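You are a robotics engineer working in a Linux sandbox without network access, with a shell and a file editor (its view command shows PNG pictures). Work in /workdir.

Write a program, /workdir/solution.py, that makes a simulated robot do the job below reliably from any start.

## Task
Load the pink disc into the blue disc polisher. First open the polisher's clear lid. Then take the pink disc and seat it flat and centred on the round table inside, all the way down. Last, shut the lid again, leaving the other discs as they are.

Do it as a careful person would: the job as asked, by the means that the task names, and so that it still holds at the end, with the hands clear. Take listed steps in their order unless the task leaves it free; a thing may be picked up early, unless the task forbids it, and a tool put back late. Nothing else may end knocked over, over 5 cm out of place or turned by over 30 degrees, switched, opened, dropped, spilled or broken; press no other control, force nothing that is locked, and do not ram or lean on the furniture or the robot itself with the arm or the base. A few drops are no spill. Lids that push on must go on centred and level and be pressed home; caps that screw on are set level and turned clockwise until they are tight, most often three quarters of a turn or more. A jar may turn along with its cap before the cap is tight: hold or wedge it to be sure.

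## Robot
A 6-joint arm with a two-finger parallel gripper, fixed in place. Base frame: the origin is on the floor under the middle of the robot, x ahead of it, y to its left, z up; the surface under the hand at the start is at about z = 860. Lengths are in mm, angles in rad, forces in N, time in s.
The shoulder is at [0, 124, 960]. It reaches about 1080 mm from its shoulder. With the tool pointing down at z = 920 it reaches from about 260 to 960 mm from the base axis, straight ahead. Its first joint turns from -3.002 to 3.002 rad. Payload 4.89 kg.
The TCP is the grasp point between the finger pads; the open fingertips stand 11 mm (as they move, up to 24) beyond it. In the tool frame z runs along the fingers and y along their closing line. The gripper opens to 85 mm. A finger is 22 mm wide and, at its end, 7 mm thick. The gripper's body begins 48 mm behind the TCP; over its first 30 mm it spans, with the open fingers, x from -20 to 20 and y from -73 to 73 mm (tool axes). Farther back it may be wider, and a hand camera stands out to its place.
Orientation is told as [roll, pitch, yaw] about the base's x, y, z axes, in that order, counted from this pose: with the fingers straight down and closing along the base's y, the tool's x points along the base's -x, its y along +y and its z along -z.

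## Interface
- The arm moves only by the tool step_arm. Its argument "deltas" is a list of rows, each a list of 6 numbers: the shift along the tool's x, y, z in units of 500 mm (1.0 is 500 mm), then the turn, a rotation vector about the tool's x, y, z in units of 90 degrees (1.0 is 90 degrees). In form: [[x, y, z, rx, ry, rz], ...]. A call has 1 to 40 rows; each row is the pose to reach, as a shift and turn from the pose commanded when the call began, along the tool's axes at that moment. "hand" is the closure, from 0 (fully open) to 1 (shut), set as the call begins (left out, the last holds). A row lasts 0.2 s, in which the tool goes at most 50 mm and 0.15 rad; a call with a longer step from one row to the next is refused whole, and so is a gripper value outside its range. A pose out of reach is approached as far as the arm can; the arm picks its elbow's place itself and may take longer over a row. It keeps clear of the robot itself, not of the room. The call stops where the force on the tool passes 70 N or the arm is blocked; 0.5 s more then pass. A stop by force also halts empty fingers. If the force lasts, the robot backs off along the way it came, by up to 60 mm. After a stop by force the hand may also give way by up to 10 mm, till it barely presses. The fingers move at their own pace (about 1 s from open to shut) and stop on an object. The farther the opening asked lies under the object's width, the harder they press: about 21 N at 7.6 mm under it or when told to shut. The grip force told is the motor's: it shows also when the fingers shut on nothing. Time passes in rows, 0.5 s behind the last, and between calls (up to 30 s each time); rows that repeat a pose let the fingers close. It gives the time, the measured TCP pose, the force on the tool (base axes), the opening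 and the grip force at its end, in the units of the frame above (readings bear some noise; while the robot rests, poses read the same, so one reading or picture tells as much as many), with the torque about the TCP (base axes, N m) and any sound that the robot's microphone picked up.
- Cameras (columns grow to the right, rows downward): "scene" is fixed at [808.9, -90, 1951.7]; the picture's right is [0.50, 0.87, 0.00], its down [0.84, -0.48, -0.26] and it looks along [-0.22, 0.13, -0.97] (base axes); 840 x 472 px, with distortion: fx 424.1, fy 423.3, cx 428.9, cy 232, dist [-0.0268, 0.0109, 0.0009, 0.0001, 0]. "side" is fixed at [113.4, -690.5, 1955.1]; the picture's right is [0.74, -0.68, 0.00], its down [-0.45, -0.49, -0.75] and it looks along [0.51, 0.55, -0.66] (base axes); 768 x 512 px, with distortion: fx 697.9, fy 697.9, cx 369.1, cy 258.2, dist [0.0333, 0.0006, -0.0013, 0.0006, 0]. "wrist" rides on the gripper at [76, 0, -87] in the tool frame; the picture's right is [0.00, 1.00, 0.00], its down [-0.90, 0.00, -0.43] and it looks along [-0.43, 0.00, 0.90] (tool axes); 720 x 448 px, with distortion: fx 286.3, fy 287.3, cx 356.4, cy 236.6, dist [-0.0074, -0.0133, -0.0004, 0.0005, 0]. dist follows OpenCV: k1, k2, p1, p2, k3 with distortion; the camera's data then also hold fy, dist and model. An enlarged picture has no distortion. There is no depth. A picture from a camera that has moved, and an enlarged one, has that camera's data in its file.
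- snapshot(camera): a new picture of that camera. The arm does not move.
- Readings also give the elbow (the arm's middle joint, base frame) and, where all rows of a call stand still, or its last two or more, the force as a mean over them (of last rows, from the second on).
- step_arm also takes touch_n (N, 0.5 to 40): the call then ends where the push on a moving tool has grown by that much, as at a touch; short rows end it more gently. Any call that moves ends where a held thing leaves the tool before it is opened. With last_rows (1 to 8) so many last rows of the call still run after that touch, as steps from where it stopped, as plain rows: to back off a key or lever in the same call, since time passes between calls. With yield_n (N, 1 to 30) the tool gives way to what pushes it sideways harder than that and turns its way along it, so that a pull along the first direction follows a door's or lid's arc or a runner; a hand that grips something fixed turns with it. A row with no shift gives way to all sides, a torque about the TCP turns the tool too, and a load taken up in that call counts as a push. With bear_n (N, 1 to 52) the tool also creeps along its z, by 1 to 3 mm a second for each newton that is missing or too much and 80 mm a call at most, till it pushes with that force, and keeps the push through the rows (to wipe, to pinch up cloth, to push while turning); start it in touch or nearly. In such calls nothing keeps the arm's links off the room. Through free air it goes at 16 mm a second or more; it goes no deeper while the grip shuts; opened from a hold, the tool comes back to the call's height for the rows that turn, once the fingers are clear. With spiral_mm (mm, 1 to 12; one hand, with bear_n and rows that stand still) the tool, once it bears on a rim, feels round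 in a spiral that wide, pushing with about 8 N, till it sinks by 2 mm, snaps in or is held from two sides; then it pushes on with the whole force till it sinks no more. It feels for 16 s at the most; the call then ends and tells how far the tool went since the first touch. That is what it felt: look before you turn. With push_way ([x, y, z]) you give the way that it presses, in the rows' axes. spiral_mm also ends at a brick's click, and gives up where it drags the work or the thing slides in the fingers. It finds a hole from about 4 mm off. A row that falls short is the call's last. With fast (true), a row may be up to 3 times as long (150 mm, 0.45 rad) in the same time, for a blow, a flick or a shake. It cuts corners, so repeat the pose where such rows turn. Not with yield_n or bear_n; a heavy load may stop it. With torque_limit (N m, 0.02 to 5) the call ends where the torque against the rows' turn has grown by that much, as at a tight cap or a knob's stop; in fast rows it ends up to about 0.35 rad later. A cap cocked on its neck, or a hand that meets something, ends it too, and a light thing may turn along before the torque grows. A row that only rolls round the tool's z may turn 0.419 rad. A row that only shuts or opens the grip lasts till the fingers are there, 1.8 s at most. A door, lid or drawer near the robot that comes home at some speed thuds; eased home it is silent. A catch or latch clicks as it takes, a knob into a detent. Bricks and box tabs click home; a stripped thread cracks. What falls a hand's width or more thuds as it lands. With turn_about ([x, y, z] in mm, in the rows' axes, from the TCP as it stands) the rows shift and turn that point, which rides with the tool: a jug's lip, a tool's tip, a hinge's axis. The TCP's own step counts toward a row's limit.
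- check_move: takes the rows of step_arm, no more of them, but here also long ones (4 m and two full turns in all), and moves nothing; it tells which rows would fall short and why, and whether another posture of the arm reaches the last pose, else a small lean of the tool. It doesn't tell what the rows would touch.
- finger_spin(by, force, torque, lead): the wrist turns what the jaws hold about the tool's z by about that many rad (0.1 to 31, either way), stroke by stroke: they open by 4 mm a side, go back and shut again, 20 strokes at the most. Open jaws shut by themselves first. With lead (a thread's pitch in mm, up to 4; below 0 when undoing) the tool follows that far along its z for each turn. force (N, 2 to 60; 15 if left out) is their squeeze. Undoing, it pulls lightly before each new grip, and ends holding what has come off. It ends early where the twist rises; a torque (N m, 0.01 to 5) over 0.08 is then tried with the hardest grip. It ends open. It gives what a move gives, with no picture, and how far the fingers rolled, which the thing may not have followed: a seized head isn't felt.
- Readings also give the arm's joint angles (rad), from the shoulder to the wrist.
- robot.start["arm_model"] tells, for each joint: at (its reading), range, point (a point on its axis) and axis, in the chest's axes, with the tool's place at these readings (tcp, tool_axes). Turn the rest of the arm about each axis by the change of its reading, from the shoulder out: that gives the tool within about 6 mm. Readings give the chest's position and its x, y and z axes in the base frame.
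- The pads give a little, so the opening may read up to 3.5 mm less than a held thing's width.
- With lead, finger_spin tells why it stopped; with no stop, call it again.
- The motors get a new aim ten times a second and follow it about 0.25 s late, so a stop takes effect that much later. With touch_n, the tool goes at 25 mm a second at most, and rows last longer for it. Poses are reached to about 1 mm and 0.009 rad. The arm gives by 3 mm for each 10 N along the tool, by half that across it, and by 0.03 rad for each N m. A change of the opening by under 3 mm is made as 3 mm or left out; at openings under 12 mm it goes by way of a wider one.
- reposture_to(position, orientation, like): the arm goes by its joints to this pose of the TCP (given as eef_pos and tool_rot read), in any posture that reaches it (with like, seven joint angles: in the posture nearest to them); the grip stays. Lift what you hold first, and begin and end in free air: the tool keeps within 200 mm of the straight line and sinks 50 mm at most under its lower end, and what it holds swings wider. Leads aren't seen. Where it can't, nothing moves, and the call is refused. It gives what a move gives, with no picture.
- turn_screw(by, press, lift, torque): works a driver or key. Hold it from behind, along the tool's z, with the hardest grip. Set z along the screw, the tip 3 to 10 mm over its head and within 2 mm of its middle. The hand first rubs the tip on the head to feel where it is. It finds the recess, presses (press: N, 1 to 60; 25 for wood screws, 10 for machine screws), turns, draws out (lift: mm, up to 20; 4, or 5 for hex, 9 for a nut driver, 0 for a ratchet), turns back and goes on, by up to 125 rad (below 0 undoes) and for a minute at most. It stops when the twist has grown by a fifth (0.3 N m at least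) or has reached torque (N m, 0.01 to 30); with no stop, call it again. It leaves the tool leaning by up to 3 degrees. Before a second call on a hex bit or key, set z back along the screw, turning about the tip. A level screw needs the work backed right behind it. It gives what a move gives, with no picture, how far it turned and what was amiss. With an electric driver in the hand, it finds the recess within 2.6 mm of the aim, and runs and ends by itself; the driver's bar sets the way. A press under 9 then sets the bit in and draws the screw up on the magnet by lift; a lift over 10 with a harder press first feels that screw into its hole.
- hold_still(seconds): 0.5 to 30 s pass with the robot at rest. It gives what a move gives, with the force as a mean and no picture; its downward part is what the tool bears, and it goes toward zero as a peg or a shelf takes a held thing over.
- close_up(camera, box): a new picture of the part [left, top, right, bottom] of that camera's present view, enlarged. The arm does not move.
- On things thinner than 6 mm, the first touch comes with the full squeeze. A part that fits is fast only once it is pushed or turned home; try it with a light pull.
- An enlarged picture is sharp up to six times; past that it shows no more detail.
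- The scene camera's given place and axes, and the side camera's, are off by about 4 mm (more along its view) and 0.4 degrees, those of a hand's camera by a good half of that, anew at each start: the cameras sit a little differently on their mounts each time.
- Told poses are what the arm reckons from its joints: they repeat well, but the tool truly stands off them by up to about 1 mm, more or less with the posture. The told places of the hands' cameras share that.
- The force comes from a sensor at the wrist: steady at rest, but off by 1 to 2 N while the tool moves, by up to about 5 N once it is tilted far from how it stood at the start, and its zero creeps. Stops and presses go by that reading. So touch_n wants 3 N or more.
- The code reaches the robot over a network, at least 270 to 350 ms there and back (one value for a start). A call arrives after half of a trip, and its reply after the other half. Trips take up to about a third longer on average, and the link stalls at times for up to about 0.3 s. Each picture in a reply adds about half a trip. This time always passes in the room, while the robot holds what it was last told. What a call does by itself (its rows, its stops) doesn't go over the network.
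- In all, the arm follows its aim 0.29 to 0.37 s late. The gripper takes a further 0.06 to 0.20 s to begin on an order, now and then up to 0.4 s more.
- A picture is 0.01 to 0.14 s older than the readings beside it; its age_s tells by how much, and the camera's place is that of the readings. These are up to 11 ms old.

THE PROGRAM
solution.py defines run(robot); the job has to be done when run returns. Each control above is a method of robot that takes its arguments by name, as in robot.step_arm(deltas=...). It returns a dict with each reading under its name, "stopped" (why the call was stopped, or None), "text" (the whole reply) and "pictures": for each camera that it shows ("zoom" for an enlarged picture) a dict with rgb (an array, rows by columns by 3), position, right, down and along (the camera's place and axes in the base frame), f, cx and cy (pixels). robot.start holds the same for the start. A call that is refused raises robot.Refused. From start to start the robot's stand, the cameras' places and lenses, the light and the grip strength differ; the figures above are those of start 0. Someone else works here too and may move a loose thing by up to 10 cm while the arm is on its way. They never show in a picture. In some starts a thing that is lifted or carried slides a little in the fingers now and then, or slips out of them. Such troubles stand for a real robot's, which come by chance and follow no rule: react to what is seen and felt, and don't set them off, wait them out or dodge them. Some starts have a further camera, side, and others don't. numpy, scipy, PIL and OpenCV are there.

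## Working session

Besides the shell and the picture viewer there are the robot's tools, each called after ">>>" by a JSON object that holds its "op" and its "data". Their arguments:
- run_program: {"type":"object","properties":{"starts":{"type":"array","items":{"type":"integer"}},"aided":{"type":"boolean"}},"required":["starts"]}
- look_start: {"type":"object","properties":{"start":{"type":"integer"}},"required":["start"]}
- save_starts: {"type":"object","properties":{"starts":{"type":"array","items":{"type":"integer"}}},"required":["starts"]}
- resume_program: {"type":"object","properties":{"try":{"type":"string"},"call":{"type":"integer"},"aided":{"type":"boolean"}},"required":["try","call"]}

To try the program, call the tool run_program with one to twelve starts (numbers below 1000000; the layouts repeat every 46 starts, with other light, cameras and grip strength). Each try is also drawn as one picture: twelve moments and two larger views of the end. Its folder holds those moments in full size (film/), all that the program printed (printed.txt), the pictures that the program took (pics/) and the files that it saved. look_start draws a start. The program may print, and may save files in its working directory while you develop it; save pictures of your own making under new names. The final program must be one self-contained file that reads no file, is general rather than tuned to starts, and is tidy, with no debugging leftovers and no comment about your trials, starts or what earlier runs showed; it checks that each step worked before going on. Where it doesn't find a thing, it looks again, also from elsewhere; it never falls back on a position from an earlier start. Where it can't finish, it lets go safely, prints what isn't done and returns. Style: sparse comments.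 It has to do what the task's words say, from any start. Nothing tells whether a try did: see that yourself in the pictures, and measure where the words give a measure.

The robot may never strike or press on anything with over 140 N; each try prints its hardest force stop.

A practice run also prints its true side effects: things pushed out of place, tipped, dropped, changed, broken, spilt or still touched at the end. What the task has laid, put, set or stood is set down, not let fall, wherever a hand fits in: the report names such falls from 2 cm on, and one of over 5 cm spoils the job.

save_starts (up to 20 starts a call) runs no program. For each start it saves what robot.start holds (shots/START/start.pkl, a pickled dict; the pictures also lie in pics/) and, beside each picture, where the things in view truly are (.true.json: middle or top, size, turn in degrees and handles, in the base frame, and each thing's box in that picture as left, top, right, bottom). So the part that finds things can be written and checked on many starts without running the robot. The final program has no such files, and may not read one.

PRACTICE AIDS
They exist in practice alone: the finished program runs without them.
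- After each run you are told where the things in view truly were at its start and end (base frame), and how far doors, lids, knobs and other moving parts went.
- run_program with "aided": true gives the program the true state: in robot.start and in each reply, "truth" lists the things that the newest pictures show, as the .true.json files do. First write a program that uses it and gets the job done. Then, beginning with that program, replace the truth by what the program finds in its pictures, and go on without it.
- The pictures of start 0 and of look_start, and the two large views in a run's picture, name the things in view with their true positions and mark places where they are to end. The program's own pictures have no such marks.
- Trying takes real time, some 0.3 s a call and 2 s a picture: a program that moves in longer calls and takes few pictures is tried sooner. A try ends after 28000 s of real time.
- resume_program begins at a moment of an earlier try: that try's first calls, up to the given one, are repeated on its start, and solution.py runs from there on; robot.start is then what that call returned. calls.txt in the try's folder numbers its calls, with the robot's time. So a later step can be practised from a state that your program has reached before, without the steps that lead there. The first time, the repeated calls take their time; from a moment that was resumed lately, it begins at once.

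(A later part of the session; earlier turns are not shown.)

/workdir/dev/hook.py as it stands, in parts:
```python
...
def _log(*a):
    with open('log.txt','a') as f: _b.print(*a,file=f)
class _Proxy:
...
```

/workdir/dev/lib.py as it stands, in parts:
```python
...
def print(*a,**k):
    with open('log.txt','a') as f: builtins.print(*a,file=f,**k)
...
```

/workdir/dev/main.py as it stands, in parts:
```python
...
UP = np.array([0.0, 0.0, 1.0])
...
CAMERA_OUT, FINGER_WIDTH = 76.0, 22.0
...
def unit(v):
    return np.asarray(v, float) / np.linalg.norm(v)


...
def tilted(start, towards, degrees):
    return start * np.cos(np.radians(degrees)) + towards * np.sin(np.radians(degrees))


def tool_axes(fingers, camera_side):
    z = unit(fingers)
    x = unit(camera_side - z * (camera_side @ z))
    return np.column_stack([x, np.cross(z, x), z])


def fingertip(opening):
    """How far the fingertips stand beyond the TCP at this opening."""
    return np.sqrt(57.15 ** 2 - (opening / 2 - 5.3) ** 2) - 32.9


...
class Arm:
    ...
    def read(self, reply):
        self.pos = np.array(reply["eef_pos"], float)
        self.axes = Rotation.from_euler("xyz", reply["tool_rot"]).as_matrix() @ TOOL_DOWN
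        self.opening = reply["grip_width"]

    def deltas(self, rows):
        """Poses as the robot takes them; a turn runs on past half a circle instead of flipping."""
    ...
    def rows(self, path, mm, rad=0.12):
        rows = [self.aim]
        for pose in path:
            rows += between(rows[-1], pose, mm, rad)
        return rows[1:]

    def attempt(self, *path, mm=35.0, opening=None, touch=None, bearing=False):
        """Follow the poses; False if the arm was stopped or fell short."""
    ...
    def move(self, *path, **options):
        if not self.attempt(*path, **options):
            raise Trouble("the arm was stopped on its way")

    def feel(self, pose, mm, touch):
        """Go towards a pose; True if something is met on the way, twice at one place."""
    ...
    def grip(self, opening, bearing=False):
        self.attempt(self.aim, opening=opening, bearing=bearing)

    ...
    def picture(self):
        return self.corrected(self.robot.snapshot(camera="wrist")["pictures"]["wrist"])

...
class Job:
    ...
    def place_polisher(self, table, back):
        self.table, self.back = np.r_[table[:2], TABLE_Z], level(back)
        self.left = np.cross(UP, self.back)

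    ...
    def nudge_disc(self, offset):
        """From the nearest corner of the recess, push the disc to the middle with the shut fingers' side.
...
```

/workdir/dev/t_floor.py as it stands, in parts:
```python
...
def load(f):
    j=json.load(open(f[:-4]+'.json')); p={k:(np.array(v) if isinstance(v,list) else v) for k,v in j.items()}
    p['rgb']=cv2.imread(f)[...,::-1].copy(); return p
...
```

```bash
cd /workdir; cp dev/main.py solution.py; grep -A1 "lay_disc" runs/062_start7136/log.txt | cut -c1-220; ls runs/061_start7136 runs/061_start7136/pics runs/061_start7136/film
```

```text
41 lay_disc 85.8 [ 786.5  201.  1064.8] f [-0.3  0.4 -0.5] w 1.5 q6 0.093  
      table [-0.0, -0.0] [([785.0, 202.0, 1023.0], 90)]
42 lay_disc 93.0 [ 786.4  200.4 1019.4] f [0.  0.1 0.3] w 1.5 q6 0.093 stopped in row 26: the force on the tool changed by as much as was ask 
      table [-0.4, -0.3] [([784.0, 201.0, 977.0], 90)]
43 lay_disc 95.5 [ 786.3  200.4 1019.4] f [-0.1  0.1  0.3] w 1.5 q6 0.093 stopped in row 3: the force on the tool changed by as much as was aske 
      table [-0.4, -0.4] [([784.0, 201.0, 977.0], 90)]
44 lay_disc 99.9 [785.7 173.  990. ] f [-1.2  0.3  0.7] w 1.5 q6 -0.264  
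      table [-0.4, -0.3] [([784.0, 204.0, 960.0], 45)]
45 lay_disc 102.8 [785.6 173.2 989.9] f [-1.3  0.7  0. ] w 8.0 q6 -0.264  
      table [-0.3, -0.3] [([783.0, 203.0, 958.0], 43)]
46 lay_disc 106.0 [ 785.4  154.1 1009.2] f [-1.1  0.9 -0.3] w 8.0 q6 -0.284  
      table [-0.3, -0.3] [([784.0, 202.0, 959.0], 44)]
47 lay_disc 108.6 [ 785.4  154.2 1009. ] f [-1.2  0.8 -0.3] w 31.9 q6 -0.284  
      table [-0.3, -0.3] [([784.0, 198.0, 954.0], 38)]
48 lay_disc 114.4 [785.8 138.3 947.7] f [-0.3 -0.4  0.2] w 31.9 q6 -0.105  
      table [-0.3, -0.3] [([784.0, 192.0, 918.0], 0)]
49 lay_disc 117.4 [785.9 132.2 947.9] f [-0.3  0.3 -0.2] w 31.9 q6 -0.113  
      table [-0.3, -0.3] [([784.0, 192.0, 918.0], 0)]
50 lay_disc 120.3 [ 785.6  190.7 1042. ] f [ 0.6  0.5 -1.3] w 31.9 q6 0.079  
      table [-0.3, -0.3] [([784.0, 192.0, 918.0], 0)]
   >> lay_disc None 
51 look_inside 122.9 [ 785.6  190.5 1134.1] f [ 0.1  0.1 -0.5] w 31.9 q6 0.079  
runs/061_start7136:
calls.txt
film
film.png
pics
printed.txt
solution.py

runs/061_start7136/film:
00_0s.png
01_13s.png
02_25s.png
03_38s.png
04_53s.png
05_63s.png
06_71s.png
07_82s.png
08_97s.png
09_111s.png
10_128s.png
11_142s.png

runs/061_start7136/pics:
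000_scene.json
000_scene.png
000_side.json
000_side.png
000_wrist.json
000_wrist.png
005_wrist.json
005_wrist.png
010_wrist.json
010_wrist.png
025_wrist.json
025_wrist.png
030_wrist.json
030_wrist.png
035_wrist.json
035_wrist.png
039_wrist.json
039_wrist.png
043_wrist.json
043_wrist.png
052_wrist.json
052_wrist.png
068_wrist.json
068_wrist.png
070_zoom.json
070_zoom.png
072_wrist.json
072_wrist.png
```

```bash
cd /workdir; cat dev/exp_r1.py; echo ------; cat dev/exp_r2.py; echo -----; cat dev/hook_drop.py; cat runs/060_start6034/log.txt | cut -c1-200; python - <<'EOF'
import pickle,glob
s=pickle.load(open(sorted(glob.glob('shots/*/start.pkl'))[0],'rb'))
print(s['arm_model'])
EOF
```

```text
def white_balance(pic): return np.array([1.0, 1.0, 1.0])
def run(robot):
    r=_Proxy(robot); r.start=dict(robot.hold_still(seconds=0.5),pictures={'wrist':None}); job=Job(r); arm=job.arm
    job.place_polisher(np.array([714.3,120.2]),np.array([1,1,0.]))
    def side_pose(way,tilt=25):
        axes = tool_axes(tilted(-UP, way, tilt), -way if way@job.back>-0.3 else way)
        edge = fingertip(0) * axes[:, 2] - 11 * tilted(way, UP, tilt)
        return (lambda radius,height,across=0:(job.table + radius * way + height * UP +across*np.cross(UP,way)- edge, axes)),edge
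    at,edge=side_pose(-job.left)
    arm.move(at(30,90),at(80,40),opening=0); arm.feel(at(80,5),mm=1,touch=3); _log('DECK',(arm.pos+edge)[2]-TABLE_Z)
    deck=(arm.pos+edge)[2]-TABLE_Z
    arm.move(at(30,90))
    at,edge=side_pose(job.left)
    arm.move(at(30,90),at(94,40)); arm.feel(at(94,deck+0.7),mm=2,touch=3)
    arm.attempt(at(67,deck+0.7),mm=1,touch=4)
    arm.move(at(67,40),at(30,90))
    arm.move((job.table+217*UP,tool_axes(-UP,job.left-job.back)),opening=32); arm.picture()
    job.lid_angle=96.8; job.turn_lid(0,2)
    arm.move((job.table-260*job.back+200*UP,tool_axes(tilted(-UP,job.back,20),-job.back))); arm.picture()
------

def white_balance(pic): return np.array([1.0, 1.0, 1.0])
def run(robot):
    r=_Proxy(robot); r.start=dict(robot.hold_still(seconds=0.5),pictures={'wrist':None}); job=Job(r); arm=job.arm
    job.place_polisher(np.array([714.3,120.2]),np.array([1,1,0.]))
    inward=unit(job.back+job.left); side=np.cross(UP,inward); corner=-inward
    axes = tool_axes(tilted(-UP, corner, 25), -corner * np.sign(corner @ job.back))
    inner_edge = fingertip(0) * axes[:, 2] - FINGER_WIDTH / 2 * tilted(corner, UP, 25)
    def at(radius, height): return job.table + radius * corner + height * UP - inner_edge, axes
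    radius=start=67
    arm.move(at(30, 90), at(start, 25), opening=0)
    for height in (-2.4, -0.8, -0.2, 0.4, 1.0, 1.6):
        arm.feel(at(radius, height), mm=3, touch=4)
        arm.attempt(at(50, height), mm=0.7, touch=3, bearing=True)
        reached = (arm.pos + inner_edge - job.table) @ corner
        if reached < DISC_RADIUS + 1.2: break
        radius = reached + 1
    arm.move(at(60, 3), mm=2); arm.move(at(60,30),at(30,90))
    def by_finger(forward, height, pitch, opening=32):
        axes = tool_axes(tilted(inward,-UP,pitch), side)
        tip = job.table + forward * inward + height * UP
        return tip - fingertip(opening) * axes[:, 2] + opening / 2 * axes[:, 1], axes
    def tip():
        t=arm.pos+fingertip(32)*arm.axes[:,2]-16*arm.axes[:,1]-job.table; _log('   tip',t@inward,t[2]); return t@inward,t[2]
    arm.move(by_finger(-55,80,85),by_finger(-55,10,85),opening=32); arm.picture()
    arm.feel(by_finger(-55,-4,85),mm=1,touch=3); f,h=tip()
    arm.attempt(by_finger(-42,h+0.1,85),mm=0.7,touch=4,bearing=True); f,h2=tip(); arm.picture()
    def under(slope,pitch,overlap,press=1.2):
        t=np.array([f+120+press,h-2.5*min(1,slope/15)])+120*tilted(np.array([-1,0]),np.array([0,1]),slope)+overlap*tilted(np.array([1,0]),np.array([0,-1]),pitch)
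        return by_finger(*t,pitch)
    arm.move(under(0,85,0),under(4,85,0),mm=1,bearing=True); tip(); arm.picture()
    arm.move(under(9,75,0),under(15,55,1),mm=2,bearing=True); tip(); arm.picture()
    arm.move(under(25,47,7),under(37,45,14),mm=3,bearing=True); tip(); arm.picture()
    arm.grip(0); arm.picture()
-----

# ---- experiment: the first lift lets the disc go above its slot, a little to one side
_draw=Job.draw_disc; _n=[0]
def _dropping(self):
    _n[0]+=1
    if _n[0]>1: return _draw(self)
    arm=self.arm; pos,axes=self.grasp[1]
    rs=np.random.RandomState(int(abs(pos[0])*1000)%100000); h=rs.uniform(55,80); off=rs.choice([-1,1])*rs.uniform(2.5,3.5)
    arm.move((pos+40*UP,axes),(pos+h*UP+off*self.back,axes),mm=12); arm.grip(8); arm.move((pos+140*UP,axes),mm=15)
    _log('DROP',h,off); return False
Job.draw_disc=_dropping
1 run 123.3 [714.   52.7 968.4] f [-0.4  0.4  0. ] w 0.0 q6 -1.534  
2 run 126.4 [713.9  52.8 940.4] f [-0.3 -0.1  0.2] w 0.0 q6 -1.534  
3 run 128.8 [713.6  55.9 940.4] f [ 0.1 -0.6 -0.1] w 0.0 q6 -1.529 stopped in row 8: the force on the tool changed by as much as was aske 
4 run 130.0 [713.4  54.8 942.4] f [ 0.2  0.  -0.5] w 0.0 q6 -1.539  
5 run 132.3 [714.6  57.2 942.4] f [ 0.  -0.9 -0.1] w 0.0 q6 -1.534 stopped in row 7: the force on the tool changed by as much as was aske 
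6 run 133.4 [713.6  56.1 943.7] f [ 0.   0.2 -0.6] w 0.0 q6 -1.527  
7 run 137.1 [713.8  63.2 943.7] f [-0.3 -0.6  0. ] w 0.0 q6 -1.515 stopped in row 14: the force on the tool changed by as much as was ask 
8 run 138.4 [714.   60.2 946.4] f [-0.2  0.5 -1. ] w 0.0 q6 -1.52  
9 run 140.1 [ 714.1   90.  1033.4] f [-0.2  0.2 -0.5] w 0.0 q6 -1.48  
10 run 144.3 [713.7  79.1 951.2] f [ 0.3 -0.1 -0.1] w 32.0 q6 -0.122  
11 run truth [([705.0, 123.0, 918.0], 180, 180.0)] [96.9]
12 run 147.8 [713.8  79.3 943.7] f [0.7 0.2 0.9] w 32.0 q6 -0.122 stopped in row 11: the force on the tool changed by as much as was ask 
13 run 149.4 [714.7  79.  943.4] f [0.3 0.  0.9] w 32.0 q6 -0.122 stopped in row 3: the force on the tool changed by as much as was aske 
   tip -54.99711573737298 1.7890022626252176
14 run 154.2 [713.7  91.9 943.7] f [ 0.4 -0.3  0.3] w 32.0 q6 -0.091  
   tip -42.34223810927578 2.228350312513612
15 run truth [([705.0, 123.0, 918.0], 180, -180.0)] [97.0]
16 run 157.6 [713.5  93.4 950.7] f [ 0.7  0.2 -1. ] w 32.0 q6 -0.089  
   tip -40.84223810927578 9.228350312513612
17 run truth [([705.0, 123.0, 918.0], 180, -180.0)] [97.0]
18 run 161.9 [714.3  83.8 974.6] f [ 1.1 -0.1  0. ] w 32.0 q6 -0.34  
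   tip -36.31387465042289 29.385548301545782
19 run truth [([705.0, 123.0, 918.0], 180, -180.0)] [97.0]
20 run 166.4 [ 714.1  108.2 1006.4] f [ 1.6 -0.2  0.4] w 32.0 q6 -0.401  
   tip -7.169680565103732 61.60183881172941
21 run truth [([705.0, 123.0, 918.0], 180, -180.0)] [97.0]
22 run 168.8 [ 714.1  108.2 1006.2] f [ 1.2 -0.5  0.6] w 0.0 q6 -0.407  
23 run truth [([705.0, 123.0, 918.0], 180, -180.0)] [97.0]
{'at': [0.45221, -0.1775, 0.0, 1.53467, 1.35752, 1.57062, 0.45239], 'range': [[-2.96706, 2.96706], [-1.65806, 1.95477], [0.0, 0.0], [0.03491, 2.86234], [-1.15192, 4.76475], [-2.96706, 2.96706], [-3.05433, 3.05433]], 'point': [[60.0, 0.0, 0.0], [-0.3, 124.1, 0.0], [-0.3, 124.1, 0.0], [-10.6, -26.5, 418.3], [334.0, 140.9, 501.4], [278.5, 255.1, 501.4], [368.5, 298.8, 401.5]], 'axis': [[0.0, 0.0, 1.0], [-0.4369, 0.8995, 0.0], [0.0, 0.0, 0.0], [-0.4369, 0.8995, 0.0], [0.4369, -0.8995, 0.0], [-0.8995, -0.4369, -0.0003], [0.0002, 0.0003, -1.0]], 'slides': [False, False, False, False, False, False, False], 'tcp': [368.5, 298.9, 259.4], 'tool_axes': [[-1.0, 0.0002, -0.0002], [0.0002, 1.0, 0.0003], [0.0002, 0.0003, -1.0]]}
```

View /workdir/runs/058_start6034/film.png

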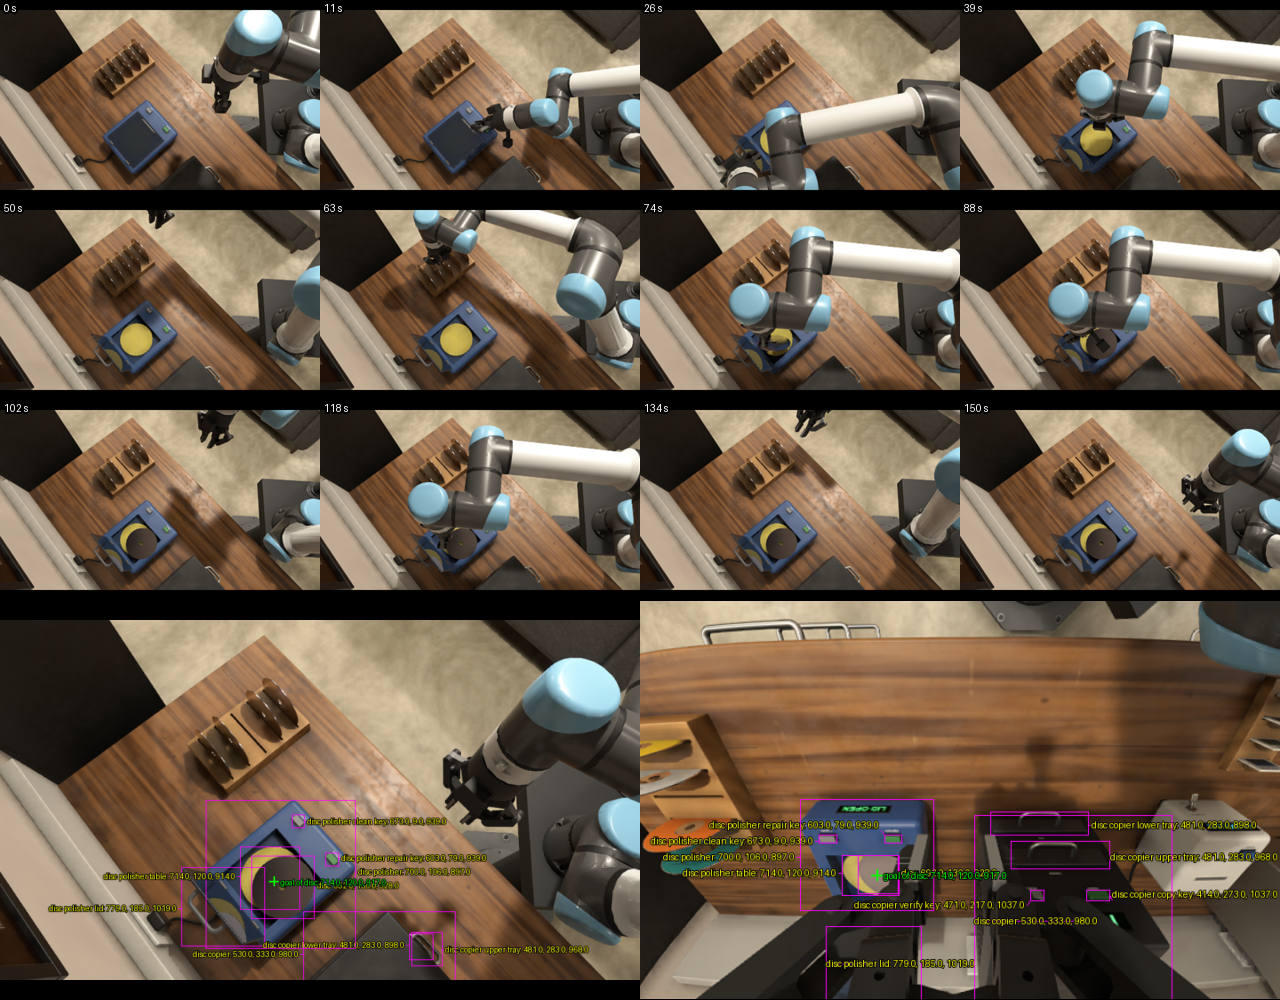

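```bash
cd /workdir/dev; cat > exp_r3.py <<'EOF'

def white_balance(pic): return np.array([1.0, 1.0, 1.0])
def run(robot):
    r=_Proxy(robot); r.start=dict(robot.hold_still(seconds=0.5),pictures={'wrist':None}); job=Job(r); arm=job.arm
    job.place_polisher(np.array([714.3,120.2]),np.array([1,1,0.]))
    job.nudge_disc(np.array([-9.,0,0])); arm.picture()
    inward=unit(job.back+job.left); side=np.cross(UP,inward); corner=-inward
    axes = tool_axes(tilted(-UP, corner, 25), -corner * np.sign(corner @ job.back))
    inner_edge = fingertip(0) * axes[:, 2] - FINGER_WIDTH / 2 * tilted(corner, UP, 25)
    def at(radius, height): return job.table + radius * corner + height * UP - inner_edge, axes
    radius=start=67
    arm.move(at(30, 90), at(start, 25), opening=0)
    for height in (-2.4, -0.8, -0.2, 0.4, 1.0, 1.6):
        arm.feel(at(radius, height), mm=3, touch=4)
        arm.attempt(at(47, height), mm=0.7, touch=3, bearing=True)
        reached = (arm.pos + inner_edge - job.table) @ corner
        _log('   reached',height,reached)
        if reached < 57: break
        radius = reached + 1
    arm.move(at(60, 3), mm=2); arm.move(at(60,30),at(30,90)); arm.picture()
    def by_finger(forward, height, pitch, opening=32):
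        axes = tool_axes(tilted(inward,-UP,pitch), side)
        tip = job.table + forward * inward + height * UP
        return tip - fingertip(opening) * axes[:, 2] + opening / 2 * axes[:, 1], axes
    def tip():
        t=arm.pos+fingertip(32)*arm.axes[:,2]-16*arm.axes[:,1]-job.table; _log('   tip',t@inward,t[2]); return t@inward,t[2]
    arm.move(by_finger(-55,80,88),by_finger(-55,10,88),opening=32); arm.picture()
    arm.feel(by_finger(-55,-4,88),mm=1,touch=3); f,h=tip()
    arm.attempt(by_finger(-42,h+0.1,88),mm=0.7,touch=4,bearing=True); f,h2=tip(); arm.picture()
    def under(slope,pitch,overlap,press=1.2):
        t=np.array([f+120+press,h-2.5*min(1,slope/15)])+120*tilted(np.array([-1,0]),np.array([0,1]),slope)+overlap*tilted(np.array([1,0]),np.array([0,-1]),pitch)
        return by_finger(*t,pitch)
    arm.move(under(0,88,0),under(4,88,0),mm=1,bearing=True); tip(); arm.picture()
    arm.move(under(9,75,0),under(15,55,1),mm=2,bearing=True); tip(); arm.picture()
    arm.move(under(25,47,7),under(37,45,14),mm=3,bearing=True); tip(); arm.picture()
    arm.grip(0); arm.picture()
EOF
cat main.py hook.py exp_r3.py > ../solution.py
```

```text
(no output)
```

>>> {"op": "resume_program", "data": {"try": "059_start6034", "call": 53, "aided": true}}

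```text
start 6034: the program ran to its end; ended at 202 s after 39 calls; force stops 0; side effects: disc was dropped, not set down; picture: runs/063_start6034/film.png
truly, at the start (base frame, mm): disc polisher lid middle [712.0, 118.0, 940.0], turned to -0.0 degrees (shut 0.0, open 100.0); disc middle [797.0, -193.0, 926.0], turned -45.0 degrees; disc polisher well top [714.0, 120.0, 917.0], turned -45.0 degrees; disc copier verify key middle [471.0, 217.0, 1037.0], slid to -0.0 (shut 0.0, open 3.0); disc copier copy key middle [414.0, 273.0, 1037.0], slid to -0.0 (shut 0.0, open 3.0); disc polisher repair key middle [603.0, 79.0, 939.0], slid to -0.0 (shut 0.0, open 3.0); disc polisher clean key middle [673.0, 9.0, 939.0], slid to -0.0 (shut 0.0, open 3.0); disc copier upper tray middle [481.0, 283.0, 968.0], slid to 0.0 (shut 0.0, open 150.0); disc copier middle [530.0, 333.0, 980.0], turned -45.0 degrees; disc polisher middle [700.0, 106.0, 897.0], turned -45.0 degrees; disc copier lower tray middle [481.0, 283.0, 898.0], slid to 0.0 (shut 0.0, open 150.0)
truly, at the end (base frame, mm): disc polisher lid middle [779.0, 185.0, 1019.0], turned to 97.2 degrees (shut 0.0, open 100.0); disc middle [714.0, 133.0, 918.0], turned 179.0 degrees; disc polisher well top [714.0, 120.0, 917.0], turned -45.0 degrees; disc polisher table middle [714.0, 120.0, 914.0], turned to 0.5 degrees (shut 0.0, open 360.0); disc polisher middle [700.0, 106.0, 897.0], turned -45.0 degrees; disc polisher clean key middle [673.0, 9.0, 939.0], slid to -0.0 (shut 0.0, open 3.0); disc polisher repair key middle [603.0, 79.0, 939.0], slid to -0.0 (shut 0.0, open 3.0); disc polisher cord middle [865.0, 202.0, 876.0]; disc polisher plug middle [914.0, 222.0, 955.0], turned -45.0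 degrees; disc copier verify key middle [471.0, 217.0, 1037.0], slid to -0.0 (shut 0.0, open 3.0); disc middle [861.0, -129.0, 926.0], turned -45.0 degrees; disc copier middle [530.0, 333.0, 980.0], turned -45.0 degrees; disc copier upper tray middle [481.0, 283.0, 968.0], slid to 0.0 (shut 0.0, open 150.0); disc middle [829.0, -161.0, 926.0], turned -45.0 degrees; disc copier plug middle [716.0, 420.0, 955.0], turned -45.0 degrees; disc copier lower tray middle [481.0, 283.0, 898.0], slid to 0.0 (shut 0.0, open 150.0)
truly, parts that move: disc polisher lid turns from 0 (shut) to 100 (open) degrees: -0 at the start, -0 to 97.2 on the way, 97.2 at the end; disc copier verify key slides from 0 (shut) to 3 (open) mm: -0 at the start, -0 to -0 on the way, -0 at the end; disc copier copy key slides from 0 (shut) to 3 (open) mm: -0 at the start, -0 to -0 on the way, -0 at the end; disc polisher repair key slides from 0 (shut) to 3 (open) mm: -0 at the start, -0 to -0 on the way, -0 at the end; disc polisher clean key slides from 0 (shut) to 3 (open) mm: -0 at the start, -0 to -0 on the way, -0 at the end; disc copier upper tray slides from 0 (shut) to 150 (open) mm: 0 at the start, 0 to 0 on the way, 0 at the end; disc copier lower tray slides from 0 (shut) to 150 (open) mm: 0 at the start, 0 to 0 on the way, 0 at the end; disc polisher table turns from 0 (shut) to 360 (open) degrees: -0 at the start, -1 to 0.5 on the way, 0.5 at the end
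```

```bash
cd /workdir; cp dev/main.py solution.py; cut -c1-170 $(ls -d runs/063*)/log.txt
```

```text
1 nudge_disc 121.3 [645.1 119.8 968. ] f [ 1.8  0.  -0.4] w 0.0 q6 -0.019  
2 nudge_disc 124.3 [645.4 119.6 942.2] f [ 1.1 -0.1  2.7] w 0.0 q6 -0.019  
3 nudge_disc 126.5 [645.7 119.6 942.4] f [ 1.1 -0.2  1.4] w 0.0 q6 -0.019 stopped in row 6: the force on the tool changed by as much as was aske 
4 nudge_disc 127.7 [644.4 120.5 941.4] f [ 0.  -0.2  0.9] w 0.0 q6 -0.017  
5 nudge_disc 130.6 [647.8 121.  942.3] f [0.8 0.1 0.5] w 0.0 q6 -0.012 stopped in row 10: the force on the tool changed by as much as was ask 
6 nudge_disc 131.8 [646.6 119.7 942.5] f [ 1.6  0.2 -0.5] w 0.0 q6 -0.021  
7 nudge_disc 135.4 [651.2 120.  942.8] f [ 0.8 -0.3 -0.5] w 0.0 q6 -0.021 stopped in row 14: the force on the tool changed by as much as was ask 
8 nudge_disc 136.6 [650.9 119.9 943.1] f [ 1.3  0.1 -1. ] w 0.0 q6 -0.014  
9 nudge_disc 139.2 [654.5 120.2 943.6] f [ 1.1  0.3 -0.3] w 0.0 q6 -0.014  
10 nudge_disc 141.3 [645.  120.4 946.8] f [ 1.2  0.3 -1.2] w 0.0 q6 -0.014  
11 nudge_disc 143.1 [ 684.5  120.1 1033.5] f [ 1.3  0.4 -0.9] w 0.0 q6 -0.026  
12 run truth [([715.0, 121.0, 918.0], 180, 178.0)] [97.0]
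13 run 148.0 [714.4  53.5 968.2] f [-0.3  0.4 -0.5] w 0.0 q6 -1.534  
14 run 151.0 [714.3  53.6 941.2] f [-0.2 -0.2  0. ] w 0.0 q6 -1.532  
15 run 153.6 [714.2  56.2 940.8] f [-0.4 -1.1  0.1] w 0.0 q6 -1.527 stopped in row 8: the force on the tool changed by as much as was aske 
   reached -2.4 64.17502160847452
16 run 154.7 [714.2  55.3 942.9] f [-0.3  0.  -0.9] w 0.0 q6 -1.529  
17 run 157.0 [714.2  57.1 942.6] f [ 0.2 -0.8 -0.1] w 0.0 q6 -1.525 stopped in row 7: the force on the tool changed by as much as was aske 
   reached -0.8 63.275021608474525
18 run 158.1 [714.3  56.2 942.7] f [-0.3  0.2 -0.5] w 0.0 q6 -1.527  
19 run 160.1 [714.2  57.2 942.6] f [ 0.3 -1.1 -0.4] w 0.0 q6 -1.525 stopped in row 5: the force on the tool changed by as much as was aske 
   reached -0.2 63.17502160847452
20 run 161.3 [714.1  56.2 943.9] f [-0.2  0.1 -0.8] w 0.0 q6 -1.531  
21 run 167.3 [714.6  73.  944.8] f [ 0.  -0.9  1. ] w 0.0 q6 -1.508  
   reached 0.4 47.375021608474526
22 run 169.7 [714.9  60.6 946.5] f [-0.7  0.6 -0.3] w 0.0 q6 -1.529  
23 run 171.3 [ 714.3   90.7 1033.7] f [ 0.1 -0.1 -0.7] w 0.0 q6 -1.471  
24 run truth [([714.0, 132.0, 918.0], 180, 179.0)] [97.1]
25 run 176.0 [714.2  80.4 951.2] f [ 0.6  0.4 -0.3] w 32.0 q6 -0.096  
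26 run truth [([714.0, 132.0, 918.0], 180, 179.0)] [97.1]
27 run 180.1 [714.   80.3 941.5] f [0.3 0.4 0.7] w 32.0 q6 -0.098 stopped in row 13: the force on the tool changed by as much as was ask 
28 run 181.7 [714.   80.2 941.4] f [0.3 0.4 1.2] w 32.0 q6 -0.098 stopped in row 4: the force on the tool changed by as much as was aske 
   tip -55.15311742498359 0.5997914307667997
29 run 186.6 [714.9  93.1 942.3] f [ 0.2 -1.8  2.3] w 32.0 q6 -0.077  
   tip -42.34814928029047 1.5606300306795902
30 run truth [([714.0, 133.0, 918.0], 180, 179.0)] [97.2]
31 run 189.9 [715.   94.3 948.9] f [ 0.3  0.2 -0.6] w 32.0 q6 -0.075  
   tip -41.07686247761055 8.114992193667945
32 run truth [([714.0, 133.0, 918.0], 180, 179.0)] [97.2]
33 run 194.4 [714.7  82.9 973.3] f [0.7 0.  0.4] w 32.0 q6 -0.342  
   tip -37.21412858086907 28.08542133603703
34 run truth [([714.0, 133.0, 918.0], 180, 179.0)] [97.2]
35 run 198.8 [ 714.7  107.9 1005. ] f [ 0.7 -0.3  0.2] w 32.0 q6 -0.407  
   tip -7.219138210024298 60.246769285219784
36 run truth [([714.0, 133.0, 918.0], 180, 179.0)] [97.2]
37 run 201.2 [ 714.7  107.9 1005. ] f [ 0.7 -0.2  0.3] w 0.0 q6 -0.407  
38 run truth [([714.0, 133.0, 918.0], 180, 179.0)] [97.2]
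```

```bash
cd /workdir; wc -l runs/063_start6034/calls.txt; sed -n '50,95p' runs/063_start6034/calls.txt | tr '\n' ';'; ls runs/063_start6034/pics
```

```text
92 runs/063_start6034/calls.txt
50 110.4 s step_arm;51 112.0 s step_arm;52 117.0 s step_arm;53 117.3 s snapshot;54 118.8 s hold_still;55 121.3 s step_arm;56 124.3 s step_arm;57 126.5 s step_arm;58 127.7 s step_arm;59 130.6 s step_arm;60 131.8 s step_arm;61 135.4 s step_arm;62 136.6 s step_arm;63 139.2 s step_arm;64 141.3 s step_arm;65 143.1 s step_arm;66 143.4 s snapshot;67 148.0 s step_arm;68 151.0 s step_arm;69 153.6 s step_arm;70 154.7 s step_arm;71 157.0 s step_arm;72 158.1 s step_arm;73 160.1 s step_arm;74 161.3 s step_arm;75 167.3 s step_arm;76 169.7 s step_arm;77 171.3 s step_arm;78 171.7 s snapshot;79 176.0 s step_arm;80 176.3 s snapshot;81 180.1 s step_arm;82 181.7 s step_arm;83 186.6 s step_arm;84 186.9 s snapshot;85 189.9 s step_arm;86 190.4 s snapshot;87 194.4 s step_arm;88 194.8 s snapshot;89 198.8 s step_arm;90 199.2 s snapshot;91 201.2 s step_arm;92 201.6 s snapshot;075_wrist.json
075_wrist.png
091_wrist.json
091_wrist.png
106_wrist.json
106_wrist.png
108_wrist.json
108_wrist.png
114_wrist.json
114_wrist.png
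116_wrist.json
116_wrist.png
118_wrist.json
118_wrist.png
121_wrist.json
121_wrist.png
123_wrist.json
123_wrist.png
```

```bash
cd /workdir/dev; cat > exp_r4.py <<'EOF'

def white_balance(pic): return np.array([1.0, 1.0, 1.0])
def run(robot):
    r=_Proxy(robot); r.start=dict(robot.hold_still(seconds=0.5),pictures={'wrist':None}); job=Job(r); arm=job.arm
    job.place_polisher(np.array([714.3,120.2]),np.array([1,1,0.]))
    inward=unit(job.back+job.left); side=np.cross(UP,inward); corner=-inward
    def by_finger(forward, height, pitch, opening=32):
        axes = tool_axes(tilted(inward,-UP,pitch), side)
        tip = job.table + forward * inward + height * UP
        return tip - fingertip(opening) * axes[:, 2] + opening / 2 * axes[:, 1], axes
    def tip():
        t=arm.pos+fingertip(32)*arm.axes[:,2]-16*arm.axes[:,1]-job.table; _log('   tip',t@inward,t[2]); return t@inward,t[2]
    def bear(pose,n,mm=0.5,**k):
        rep=r.step_arm(deltas=arm.deltas(arm.rows([pose],mm)),bear_n=n,**k); arm.read(rep); arm.aim=arm.pos,arm.axes; _log(rep['text'][:0])
    P=90
    arm.move(by_finger(-55,10,P),opening=32)
    arm.feel(by_finger(-55,-4,P),mm=1,touch=3); f,h=tip()
    for x in (-51,-49,-48,-47,-46):
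        bear(by_finger(x,h,P),3); f,h=tip()
    arm.picture()
    def under(slope,pitch,overlap,press=1.0):
        t=np.array([f+120+press,h-2.5*min(1,slope/15)])+120*tilted(np.array([-1,0]),np.array([0,1]),slope)+overlap*tilted(np.array([1,0]),np.array([0,-1]),pitch)
        return by_finger(*t,pitch)
    arm.move(under(1,P,0),under(4,P,0),mm=1,bearing=True); tip(); arm.picture()
    arm.move(under(9,75,0),under(15,55,1),mm=2,bearing=True); tip(); arm.picture()
    arm.move(under(25,47,7),under(37,45,14),mm=3,bearing=True); tip(); arm.picture()
    arm.grip(0); arm.picture()
EOF
cat main.py hook.py exp_r4.py > ../solution.py
```

```text
(no output)
```

>>> {"op": "resume_program", "data": {"try": "063_start6034", "call": 80, "aided": true}}

```text
start 6034: the program ran to its end; ended at 209 s after 18 calls; force stops 0; side effects: disc was dropped, not set down; picture: runs/064_start6034/film.png
truly, at the start (base frame, mm): disc polisher lid middle [712.0, 118.0, 940.0], turned to -0.0 degrees (shut 0.0, open 100.0); disc middle [797.0, -193.0, 926.0], turned -45.0 degrees; disc polisher well top [714.0, 120.0, 917.0], turned -45.0 degrees; disc copier verify key middle [471.0, 217.0, 1037.0], slid to -0.0 (shut 0.0, open 3.0); disc copier copy key middle [414.0, 273.0, 1037.0], slid to -0.0 (shut 0.0, open 3.0); disc polisher repair key middle [603.0, 79.0, 939.0], slid to -0.0 (shut 0.0, open 3.0); disc polisher clean key middle [673.0, 9.0, 939.0], slid to -0.0 (shut 0.0, open 3.0); disc copier upper tray middle [481.0, 283.0, 968.0], slid to 0.0 (shut 0.0, open 150.0); disc copier middle [530.0, 333.0, 980.0], turned -45.0 degrees; disc polisher middle [700.0, 106.0, 897.0], turned -45.0 degrees; disc copier lower tray middle [481.0,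 283.0, 898.0], slid to 0.0 (shut 0.0, open 150.0)
truly, at the end (base frame, mm): disc polisher lid middle [779.0, 185.0, 1019.0], turned to 97.2 degrees (shut 0.0, open 100.0); disc middle [714.0, 133.0, 918.0], turned -180.0 degrees; disc polisher well top [714.0, 120.0, 917.0], turned -45.0 degrees; disc polisher table middle [714.0, 120.0, 914.0], turned to 1.6 degrees (shut 0.0, open 360.0); disc polisher middle [700.0, 106.0, 897.0], turned -45.0 degrees; disc polisher clean key middle [673.0, 9.0, 939.0], slid to -0.0 (shut 0.0, open 3.0); disc polisher repair key middle [603.0, 79.0, 939.0], slid to -0.0 (shut 0.0, open 3.0); disc polisher cord middle [865.0, 202.0, 876.0]; disc polisher plug middle [914.0, 222.0, 955.0], turned -45.0 degrees; disc copier verify key middle [471.0, 217.0, 1037.0], slid to -0.0 (shut 0.0, open 3.0); disc middle [861.0, -129.0, 926.0], turned -45.0 degrees; disc copier middle [530.0, 333.0, 980.0], turned -45.0 degrees; disc copier upper tray middle [481.0, 283.0, 968.0], slid to 0.0 (shut 0.0, open 150.0); disc middle [829.0, -161.0, 926.0], turned -45.0 degrees; disc copier lower tray middle [481.0, 283.0, 898.0], slid to 0.0 (shut 0.0, open 150.0); disc copier plug middle [716.0, 420.0, 955.0], turned -45.0 degrees
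truly, parts that move: disc polisher lid turns from 0 (shut) to 100 (open) degrees: -0 at the start, -0 to 97.2 on the way, 97.2 at the end; disc copier verify key slides from 0 (shut) to 3 (open) mm: -0 at the start, -0 to -0 on the way, -0 at the end; disc copier copy key slides from 0 (shut) to 3 (open) mm: -0 at the start, -0 to -0 on the way, -0 at the end; disc polisher repair key slides from 0 (shut) to 3 (open) mm: -0 at the start, -0 to -0 on the way, -0 at the end; disc polisher clean key slides from 0 (shut) to 3 (open) mm: -0 at the start, -0 to -0 on the way, -0 at the end; disc copier upper tray slides from 0 (shut) to 150 (open) mm: 0 at the start, 0 to 0 on the way, 0 at the end; disc copier lower tray slides from 0 (shut) to 150 (open) mm: 0 at the start, 0 to 0 on the way, 0 at the end; disc polisher table turns from 0 (shut) to 360 (open) degrees: -0 at the start, -1 to 1.6 on the way, 1.6 at the end
```

```bash
cd /workdir; cp dev/main.py solution.py; cut -c1-170 $(ls -d runs/064*)/log.txt
```

```text
1 run 179.1 [714.4  80.7 950.5] f [0.3 0.1 0.1] w 32.0 q6 -0.084  
2 run 182.5 [714.1  81.5 942.1] f [0.4 0.6 0.6] w 32.0 q6 -0.082 stopped in row 13: the force on the tool changed by as much as was ask 
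3 run 184.0 [714.1  81.5 942. ] f [0.7 0.  0.6] w 32.0 q6 -0.082 stopped in row 3: the force on the tool changed by as much as was aske 
   tip -54.65355040456072 1.728690659109816
4 bear 186.6 [714.7  84.7 941.4] f [ 0.  -0.6  3.6] w 32.0 q6 -0.079  

   tip -51.453550404560715 1.1286906591097932
5 bear 188.8 [714.8  87.  941. ] f [ 0.6 -0.7  2.6] w 32.4 q6 -0.066  

   tip -49.27033087057792 0.8092703060011672
6 bear 190.4 [713.9  88.7 940.9] f [ 1.1 -1.1  3. ] w 32.4 q6 -0.072  

   tip -47.61605287266151 0.740934093091596
7 bear 191.8 [713.8  89.2 941.2] f [ 1.1 -1.7  3.5] w 32.4 q6 -0.065  

   tip -46.929777898419474 0.9127488401031769
8 bear 193.4 [714.3  89.7 941.6] f [-0.7 -2.1  4. ] w 32.0 q6 -0.072  

   tip -46.45354776871197 1.3286906591098386
9 run truth [([714.0, 133.0, 918.0], 180, -180.0)] [97.2]
10 run 196.9 [714.9  91.7 947.8] f [ 0.3  0.4 -0.4] w 32.0 q6 -0.07  
   tip -44.406973808484125 7.496830308345693
11 run truth [([714.0, 133.0, 918.0], 180, -180.0)] [97.2]
12 run 201.3 [714.3  79.5 973. ] f [1.2 0.4 0. ] w 32.0 q6 -0.349  
   tip -40.53005138330188 27.78603162982779
13 run truth [([714.0, 133.0, 918.0], 180, -180.0)] [97.2]
14 run 205.7 [ 714.3  104.6 1004.6] f [ 0.8 -0.3  0.3] w 32.0 q6 -0.414  
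   tip -10.631262161282152 59.82667069313254
15 run truth [([714.0, 133.0, 918.0], 180, -180.0)] [97.2]
16 run 207.9 [ 714.3  104.6 1004.6] f [ 1.  -0.1  0. ] w 0.0 q6 -0.415  
17 run truth [([714.0, 133.0, 918.0], 180, -180.0)] [97.2]
```

```bash
cd /workdir/dev; cat > exp_r5.py <<'EOF'

def white_balance(pic): return np.array([1.0, 1.0, 1.0])
def run(robot):
    r=_Proxy(robot); r.start=dict(robot.hold_still(seconds=0.5),pictures={'wrist':None}); job=Job(r); arm=job.arm
    job.place_polisher(np.array([714.3,120.2]),np.array([1,1,0.]))
    inward=unit(job.back-job.left); side=np.cross(UP,inward); S=-1
    def by_finger(forward, height, pitch, opening=32):
        axes = tool_axes(tilted(inward,-UP,pitch), S*side)
        tip = job.table + forward * inward + height * UP
        return tip - fingertip(opening) * axes[:, 2] + S*opening / 2 * axes[:, 1], axes
    def tip():
        t=arm.pos+fingertip(32)*arm.axes[:,2]-S*16*arm.axes[:,1]-job.table; _log('   tip',t@inward,t[2]); return t@inward,t[2]
    arm.move(by_finger(-60,90,80),by_finger(-73,25,80),opening=32); arm.picture()
    arm.feel(by_finger(-73,-9,80),mm=2,touch=3); f,h=tip()
    floor=h-7*np.cos(np.radians(80))
    low=lambda p: floor+7*np.cos(np.radians(p))+0.2
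    arm.attempt(by_finger(-69,low(75),75),by_finger(-66,low(65),65),mm=0.7,bearing=True); tip(); arm.picture()
    arm.attempt(by_finger(-63,2,62),mm=0.7,bearing=True); tip(); arm.picture()
    arm.attempt(by_finger(-59,6,55),mm=0.7,bearing=True); tip(); arm.picture()
    arm.attempt(by_finger(-52,12,47),mm=1,bearing=True); tip(); arm.picture()
    arm.attempt(by_finger(-40,25,45),mm=2,bearing=True); tip(); arm.picture()
    arm.attempt(by_finger(-14,58,45),mm=3,bearing=True); tip(); arm.picture()
    arm.grip(0); arm.picture()
EOF
cat main.py hook.py exp_r5.py > ../solution.py
```

```text
(no output)
```

>>> {"op": "resume_program", "data": {"try": "059_start6034", "call": 53, "aided": true}}

```text
start 6034: the program ran to its end; ended at 150 s after 19 calls; force stops 0; side effects: disc was dropped, not set down; picture: runs/065_start6034/film.png
truly, at the start (base frame, mm): disc polisher lid middle [712.0, 118.0, 940.0], turned to -0.0 degrees (shut 0.0, open 100.0); disc middle [797.0, -193.0, 926.0], turned -45.0 degrees; disc polisher well top [714.0, 120.0, 917.0], turned -45.0 degrees; disc copier verify key middle [471.0, 217.0, 1037.0], slid to -0.0 (shut 0.0, open 3.0); disc copier copy key middle [414.0, 273.0, 1037.0], slid to -0.0 (shut 0.0, open 3.0); disc polisher repair key middle [603.0, 79.0, 939.0], slid to -0.0 (shut 0.0, open 3.0); disc polisher clean key middle [673.0, 9.0, 939.0], slid to -0.0 (shut 0.0, open 3.0); disc copier upper tray middle [481.0, 283.0, 968.0], slid to 0.0 (shut 0.0, open 150.0); disc copier middle [530.0, 333.0, 980.0], turned -45.0 degrees; disc polisher middle [700.0, 106.0, 897.0], turned -45.0 degrees; disc copier lower tray middle [481.0, 283.0, 898.0], slid to 0.0 (shut 0.0, open 150.0)
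truly, at the end (base frame, mm): disc polisher lid middle [779.0, 185.0, 1019.0], turned to 97.0 degrees (shut 0.0, open 100.0); disc middle [705.0, 122.0, 918.0], turned 180.0 degrees; disc polisher well top [714.0, 120.0, 917.0], turned -45.0 degrees; disc polisher table middle [714.0, 120.0, 914.0], turned to -0.3 degrees (shut 0.0, open 360.0); disc polisher middle [700.0, 106.0, 897.0], turned -45.0 degrees; disc polisher repair key middle [603.0, 79.0, 939.0], slid to -0.0 (shut 0.0, open 3.0); disc polisher clean key middle [673.0, 9.0, 939.0], slid to -0.0 (shut 0.0, open 3.0); disc polisher cord middle [865.0, 202.0, 876.0]; disc polisher plug middle [914.0, 222.0, 955.0], turned -45.0 degrees; disc copier verify key middle [471.0, 217.0, 1037.0], slid to -0.0 (shut 0.0, open 3.0); disc copier middle [530.0, 333.0, 980.0], turned -45.0 degrees; disc copier upper tray middle [481.0, 283.0, 968.0], slid to 0.0 (shut 0.0, open 150.0); disc copier lower tray middle [481.0, 283.0, 898.0], slid to 0.0 (shut 0.0, open 150.0); disc copier plug middle [716.0, 420.0, 955.0], turned -45.0 degrees; disc middle [861.0, -129.0, 926.0], turned -45.0 degrees; disc copier cord middle [682.0, 411.0, 879.0]
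truly, parts that move: disc polisher lid turns from 0 (shut) to 100 (open) degrees: -0 at the start, -0 to 97 on the way, 97 at the end; disc copier verify key slides from 0 (shut) to 3 (open) mm: -0 at the start, -0 to -0 on the way, -0 at the end; disc copier copy key slides from 0 (shut) to 3 (open) mm: -0 at the start, -0 to -0 on the way, -0 at the end; disc polisher repair key slides from 0 (shut) to 3 (open) mm: -0 at the start, -0 to -0 on the way, -0 at the end; disc polisher clean key slides from 0 (shut) to 3 (open) mm: -0 at the start, -0 to -0 on the way, -0 at the end; disc copier upper tray slides from 0 (shut) to 150 (open) mm: 0 at the start, 0 to 0 on the way, 0 at the end; disc copier lower tray slides from 0 (shut) to 150 (open) mm: 0 at the start, 0 to 0 on the way, 0 at the end; disc polisher table turns from 0 (shut) to 360 (open) degrees: -0 at the start, -0.3 to -0 on the way, -0.3 at the end
```

```bash
cd /workdir; cp dev/main.py solution.py; cut -c1-170 $(ls -d runs/065*)/log.txt
```

```text
1 run 123.1 [652.3 119.8 967.9] f [0.2 0.2 0.7] w 32.0 q6 -1.595  
2 run truth [([704.0, 122.0, 918.0], 180, -180.0)] [96.9]
3 run 127.4 [653.1 120.1 944.2] f [ 0.7  0.3 -0.1] w 32.0 q6 -1.593 stopped in row 14: the force on the tool changed by as much as was ask 
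4 run 128.8 [653.1 120.1 944.1] f [0.2 0.2 0. ] w 31.5 q6 -1.593 stopped in row 3: the force on the tool changed by as much as was aske 
   tip -72.9094366626914 1.429813522973518
5 run 131.6 [652.7 119.3 948.5] f [-0.4  0.5  0.8] w 32.0 q6 -1.604  
   tip -66.37259018917314 3.6919297108362343
6 run truth [([704.0, 122.0, 918.0], 180, -180.0)] [96.9]
7 run 133.8 [654. 120. 948.] f [-2.1  0.3  2.5] w 32.0 q6 -1.604  
   tip -63.64836717745027 2.9846835319974616
8 run truth [([704.0, 122.0, 926.0], 171, 180.0)] [96.9]
9 run 136.8 [655.4 119.7 951.9] f [-1.5  0.   0.6] w 32.0 q6 -1.602  
   tip -58.757994808100534 6.685705937354328
10 run truth [([705.0, 122.0, 918.0], 180, 180.0)] [97.0]
11 run 139.7 [658.  120.  957.6] f [-1.8 -0.1  1. ] w 32.0 q6 -1.599  
   tip -52.36239601591899 12.661864072081244
12 run truth [([705.0, 122.0, 918.0], 180, 180.0)] [97.0]
13 run 143.1 [669.1 120.2 969.7] f [-1.8  0.   0.8] w 32.0 q6 -1.6  
   tip -40.31365420853592 24.911763303678867
14 run truth [([705.0, 122.0, 918.0], 180, 180.0)] [97.0]
15 run 147.6 [ 695.3  119.7 1003. ] f [-1.6  0.3  0.6] w 32.0 q6 -1.6  
   tip -14.11365420853599 58.21176330367882
16 run truth [([705.0, 122.0, 918.0], 180, 180.0)] [97.0]
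17 run 149.7 [ 695.2  119.8 1002.7] f [-1.7 -0.4  1.1] w 0.0 q6 -1.599  
18 run truth [([705.0, 122.0, 918.0], 180, 180.0)] [97.0]
```

```bash
cd /workdir; cp dev/main.py solution.py; cmp solution.py runs/061_start7130/solution.py && echo identical
```

```text
identical
```

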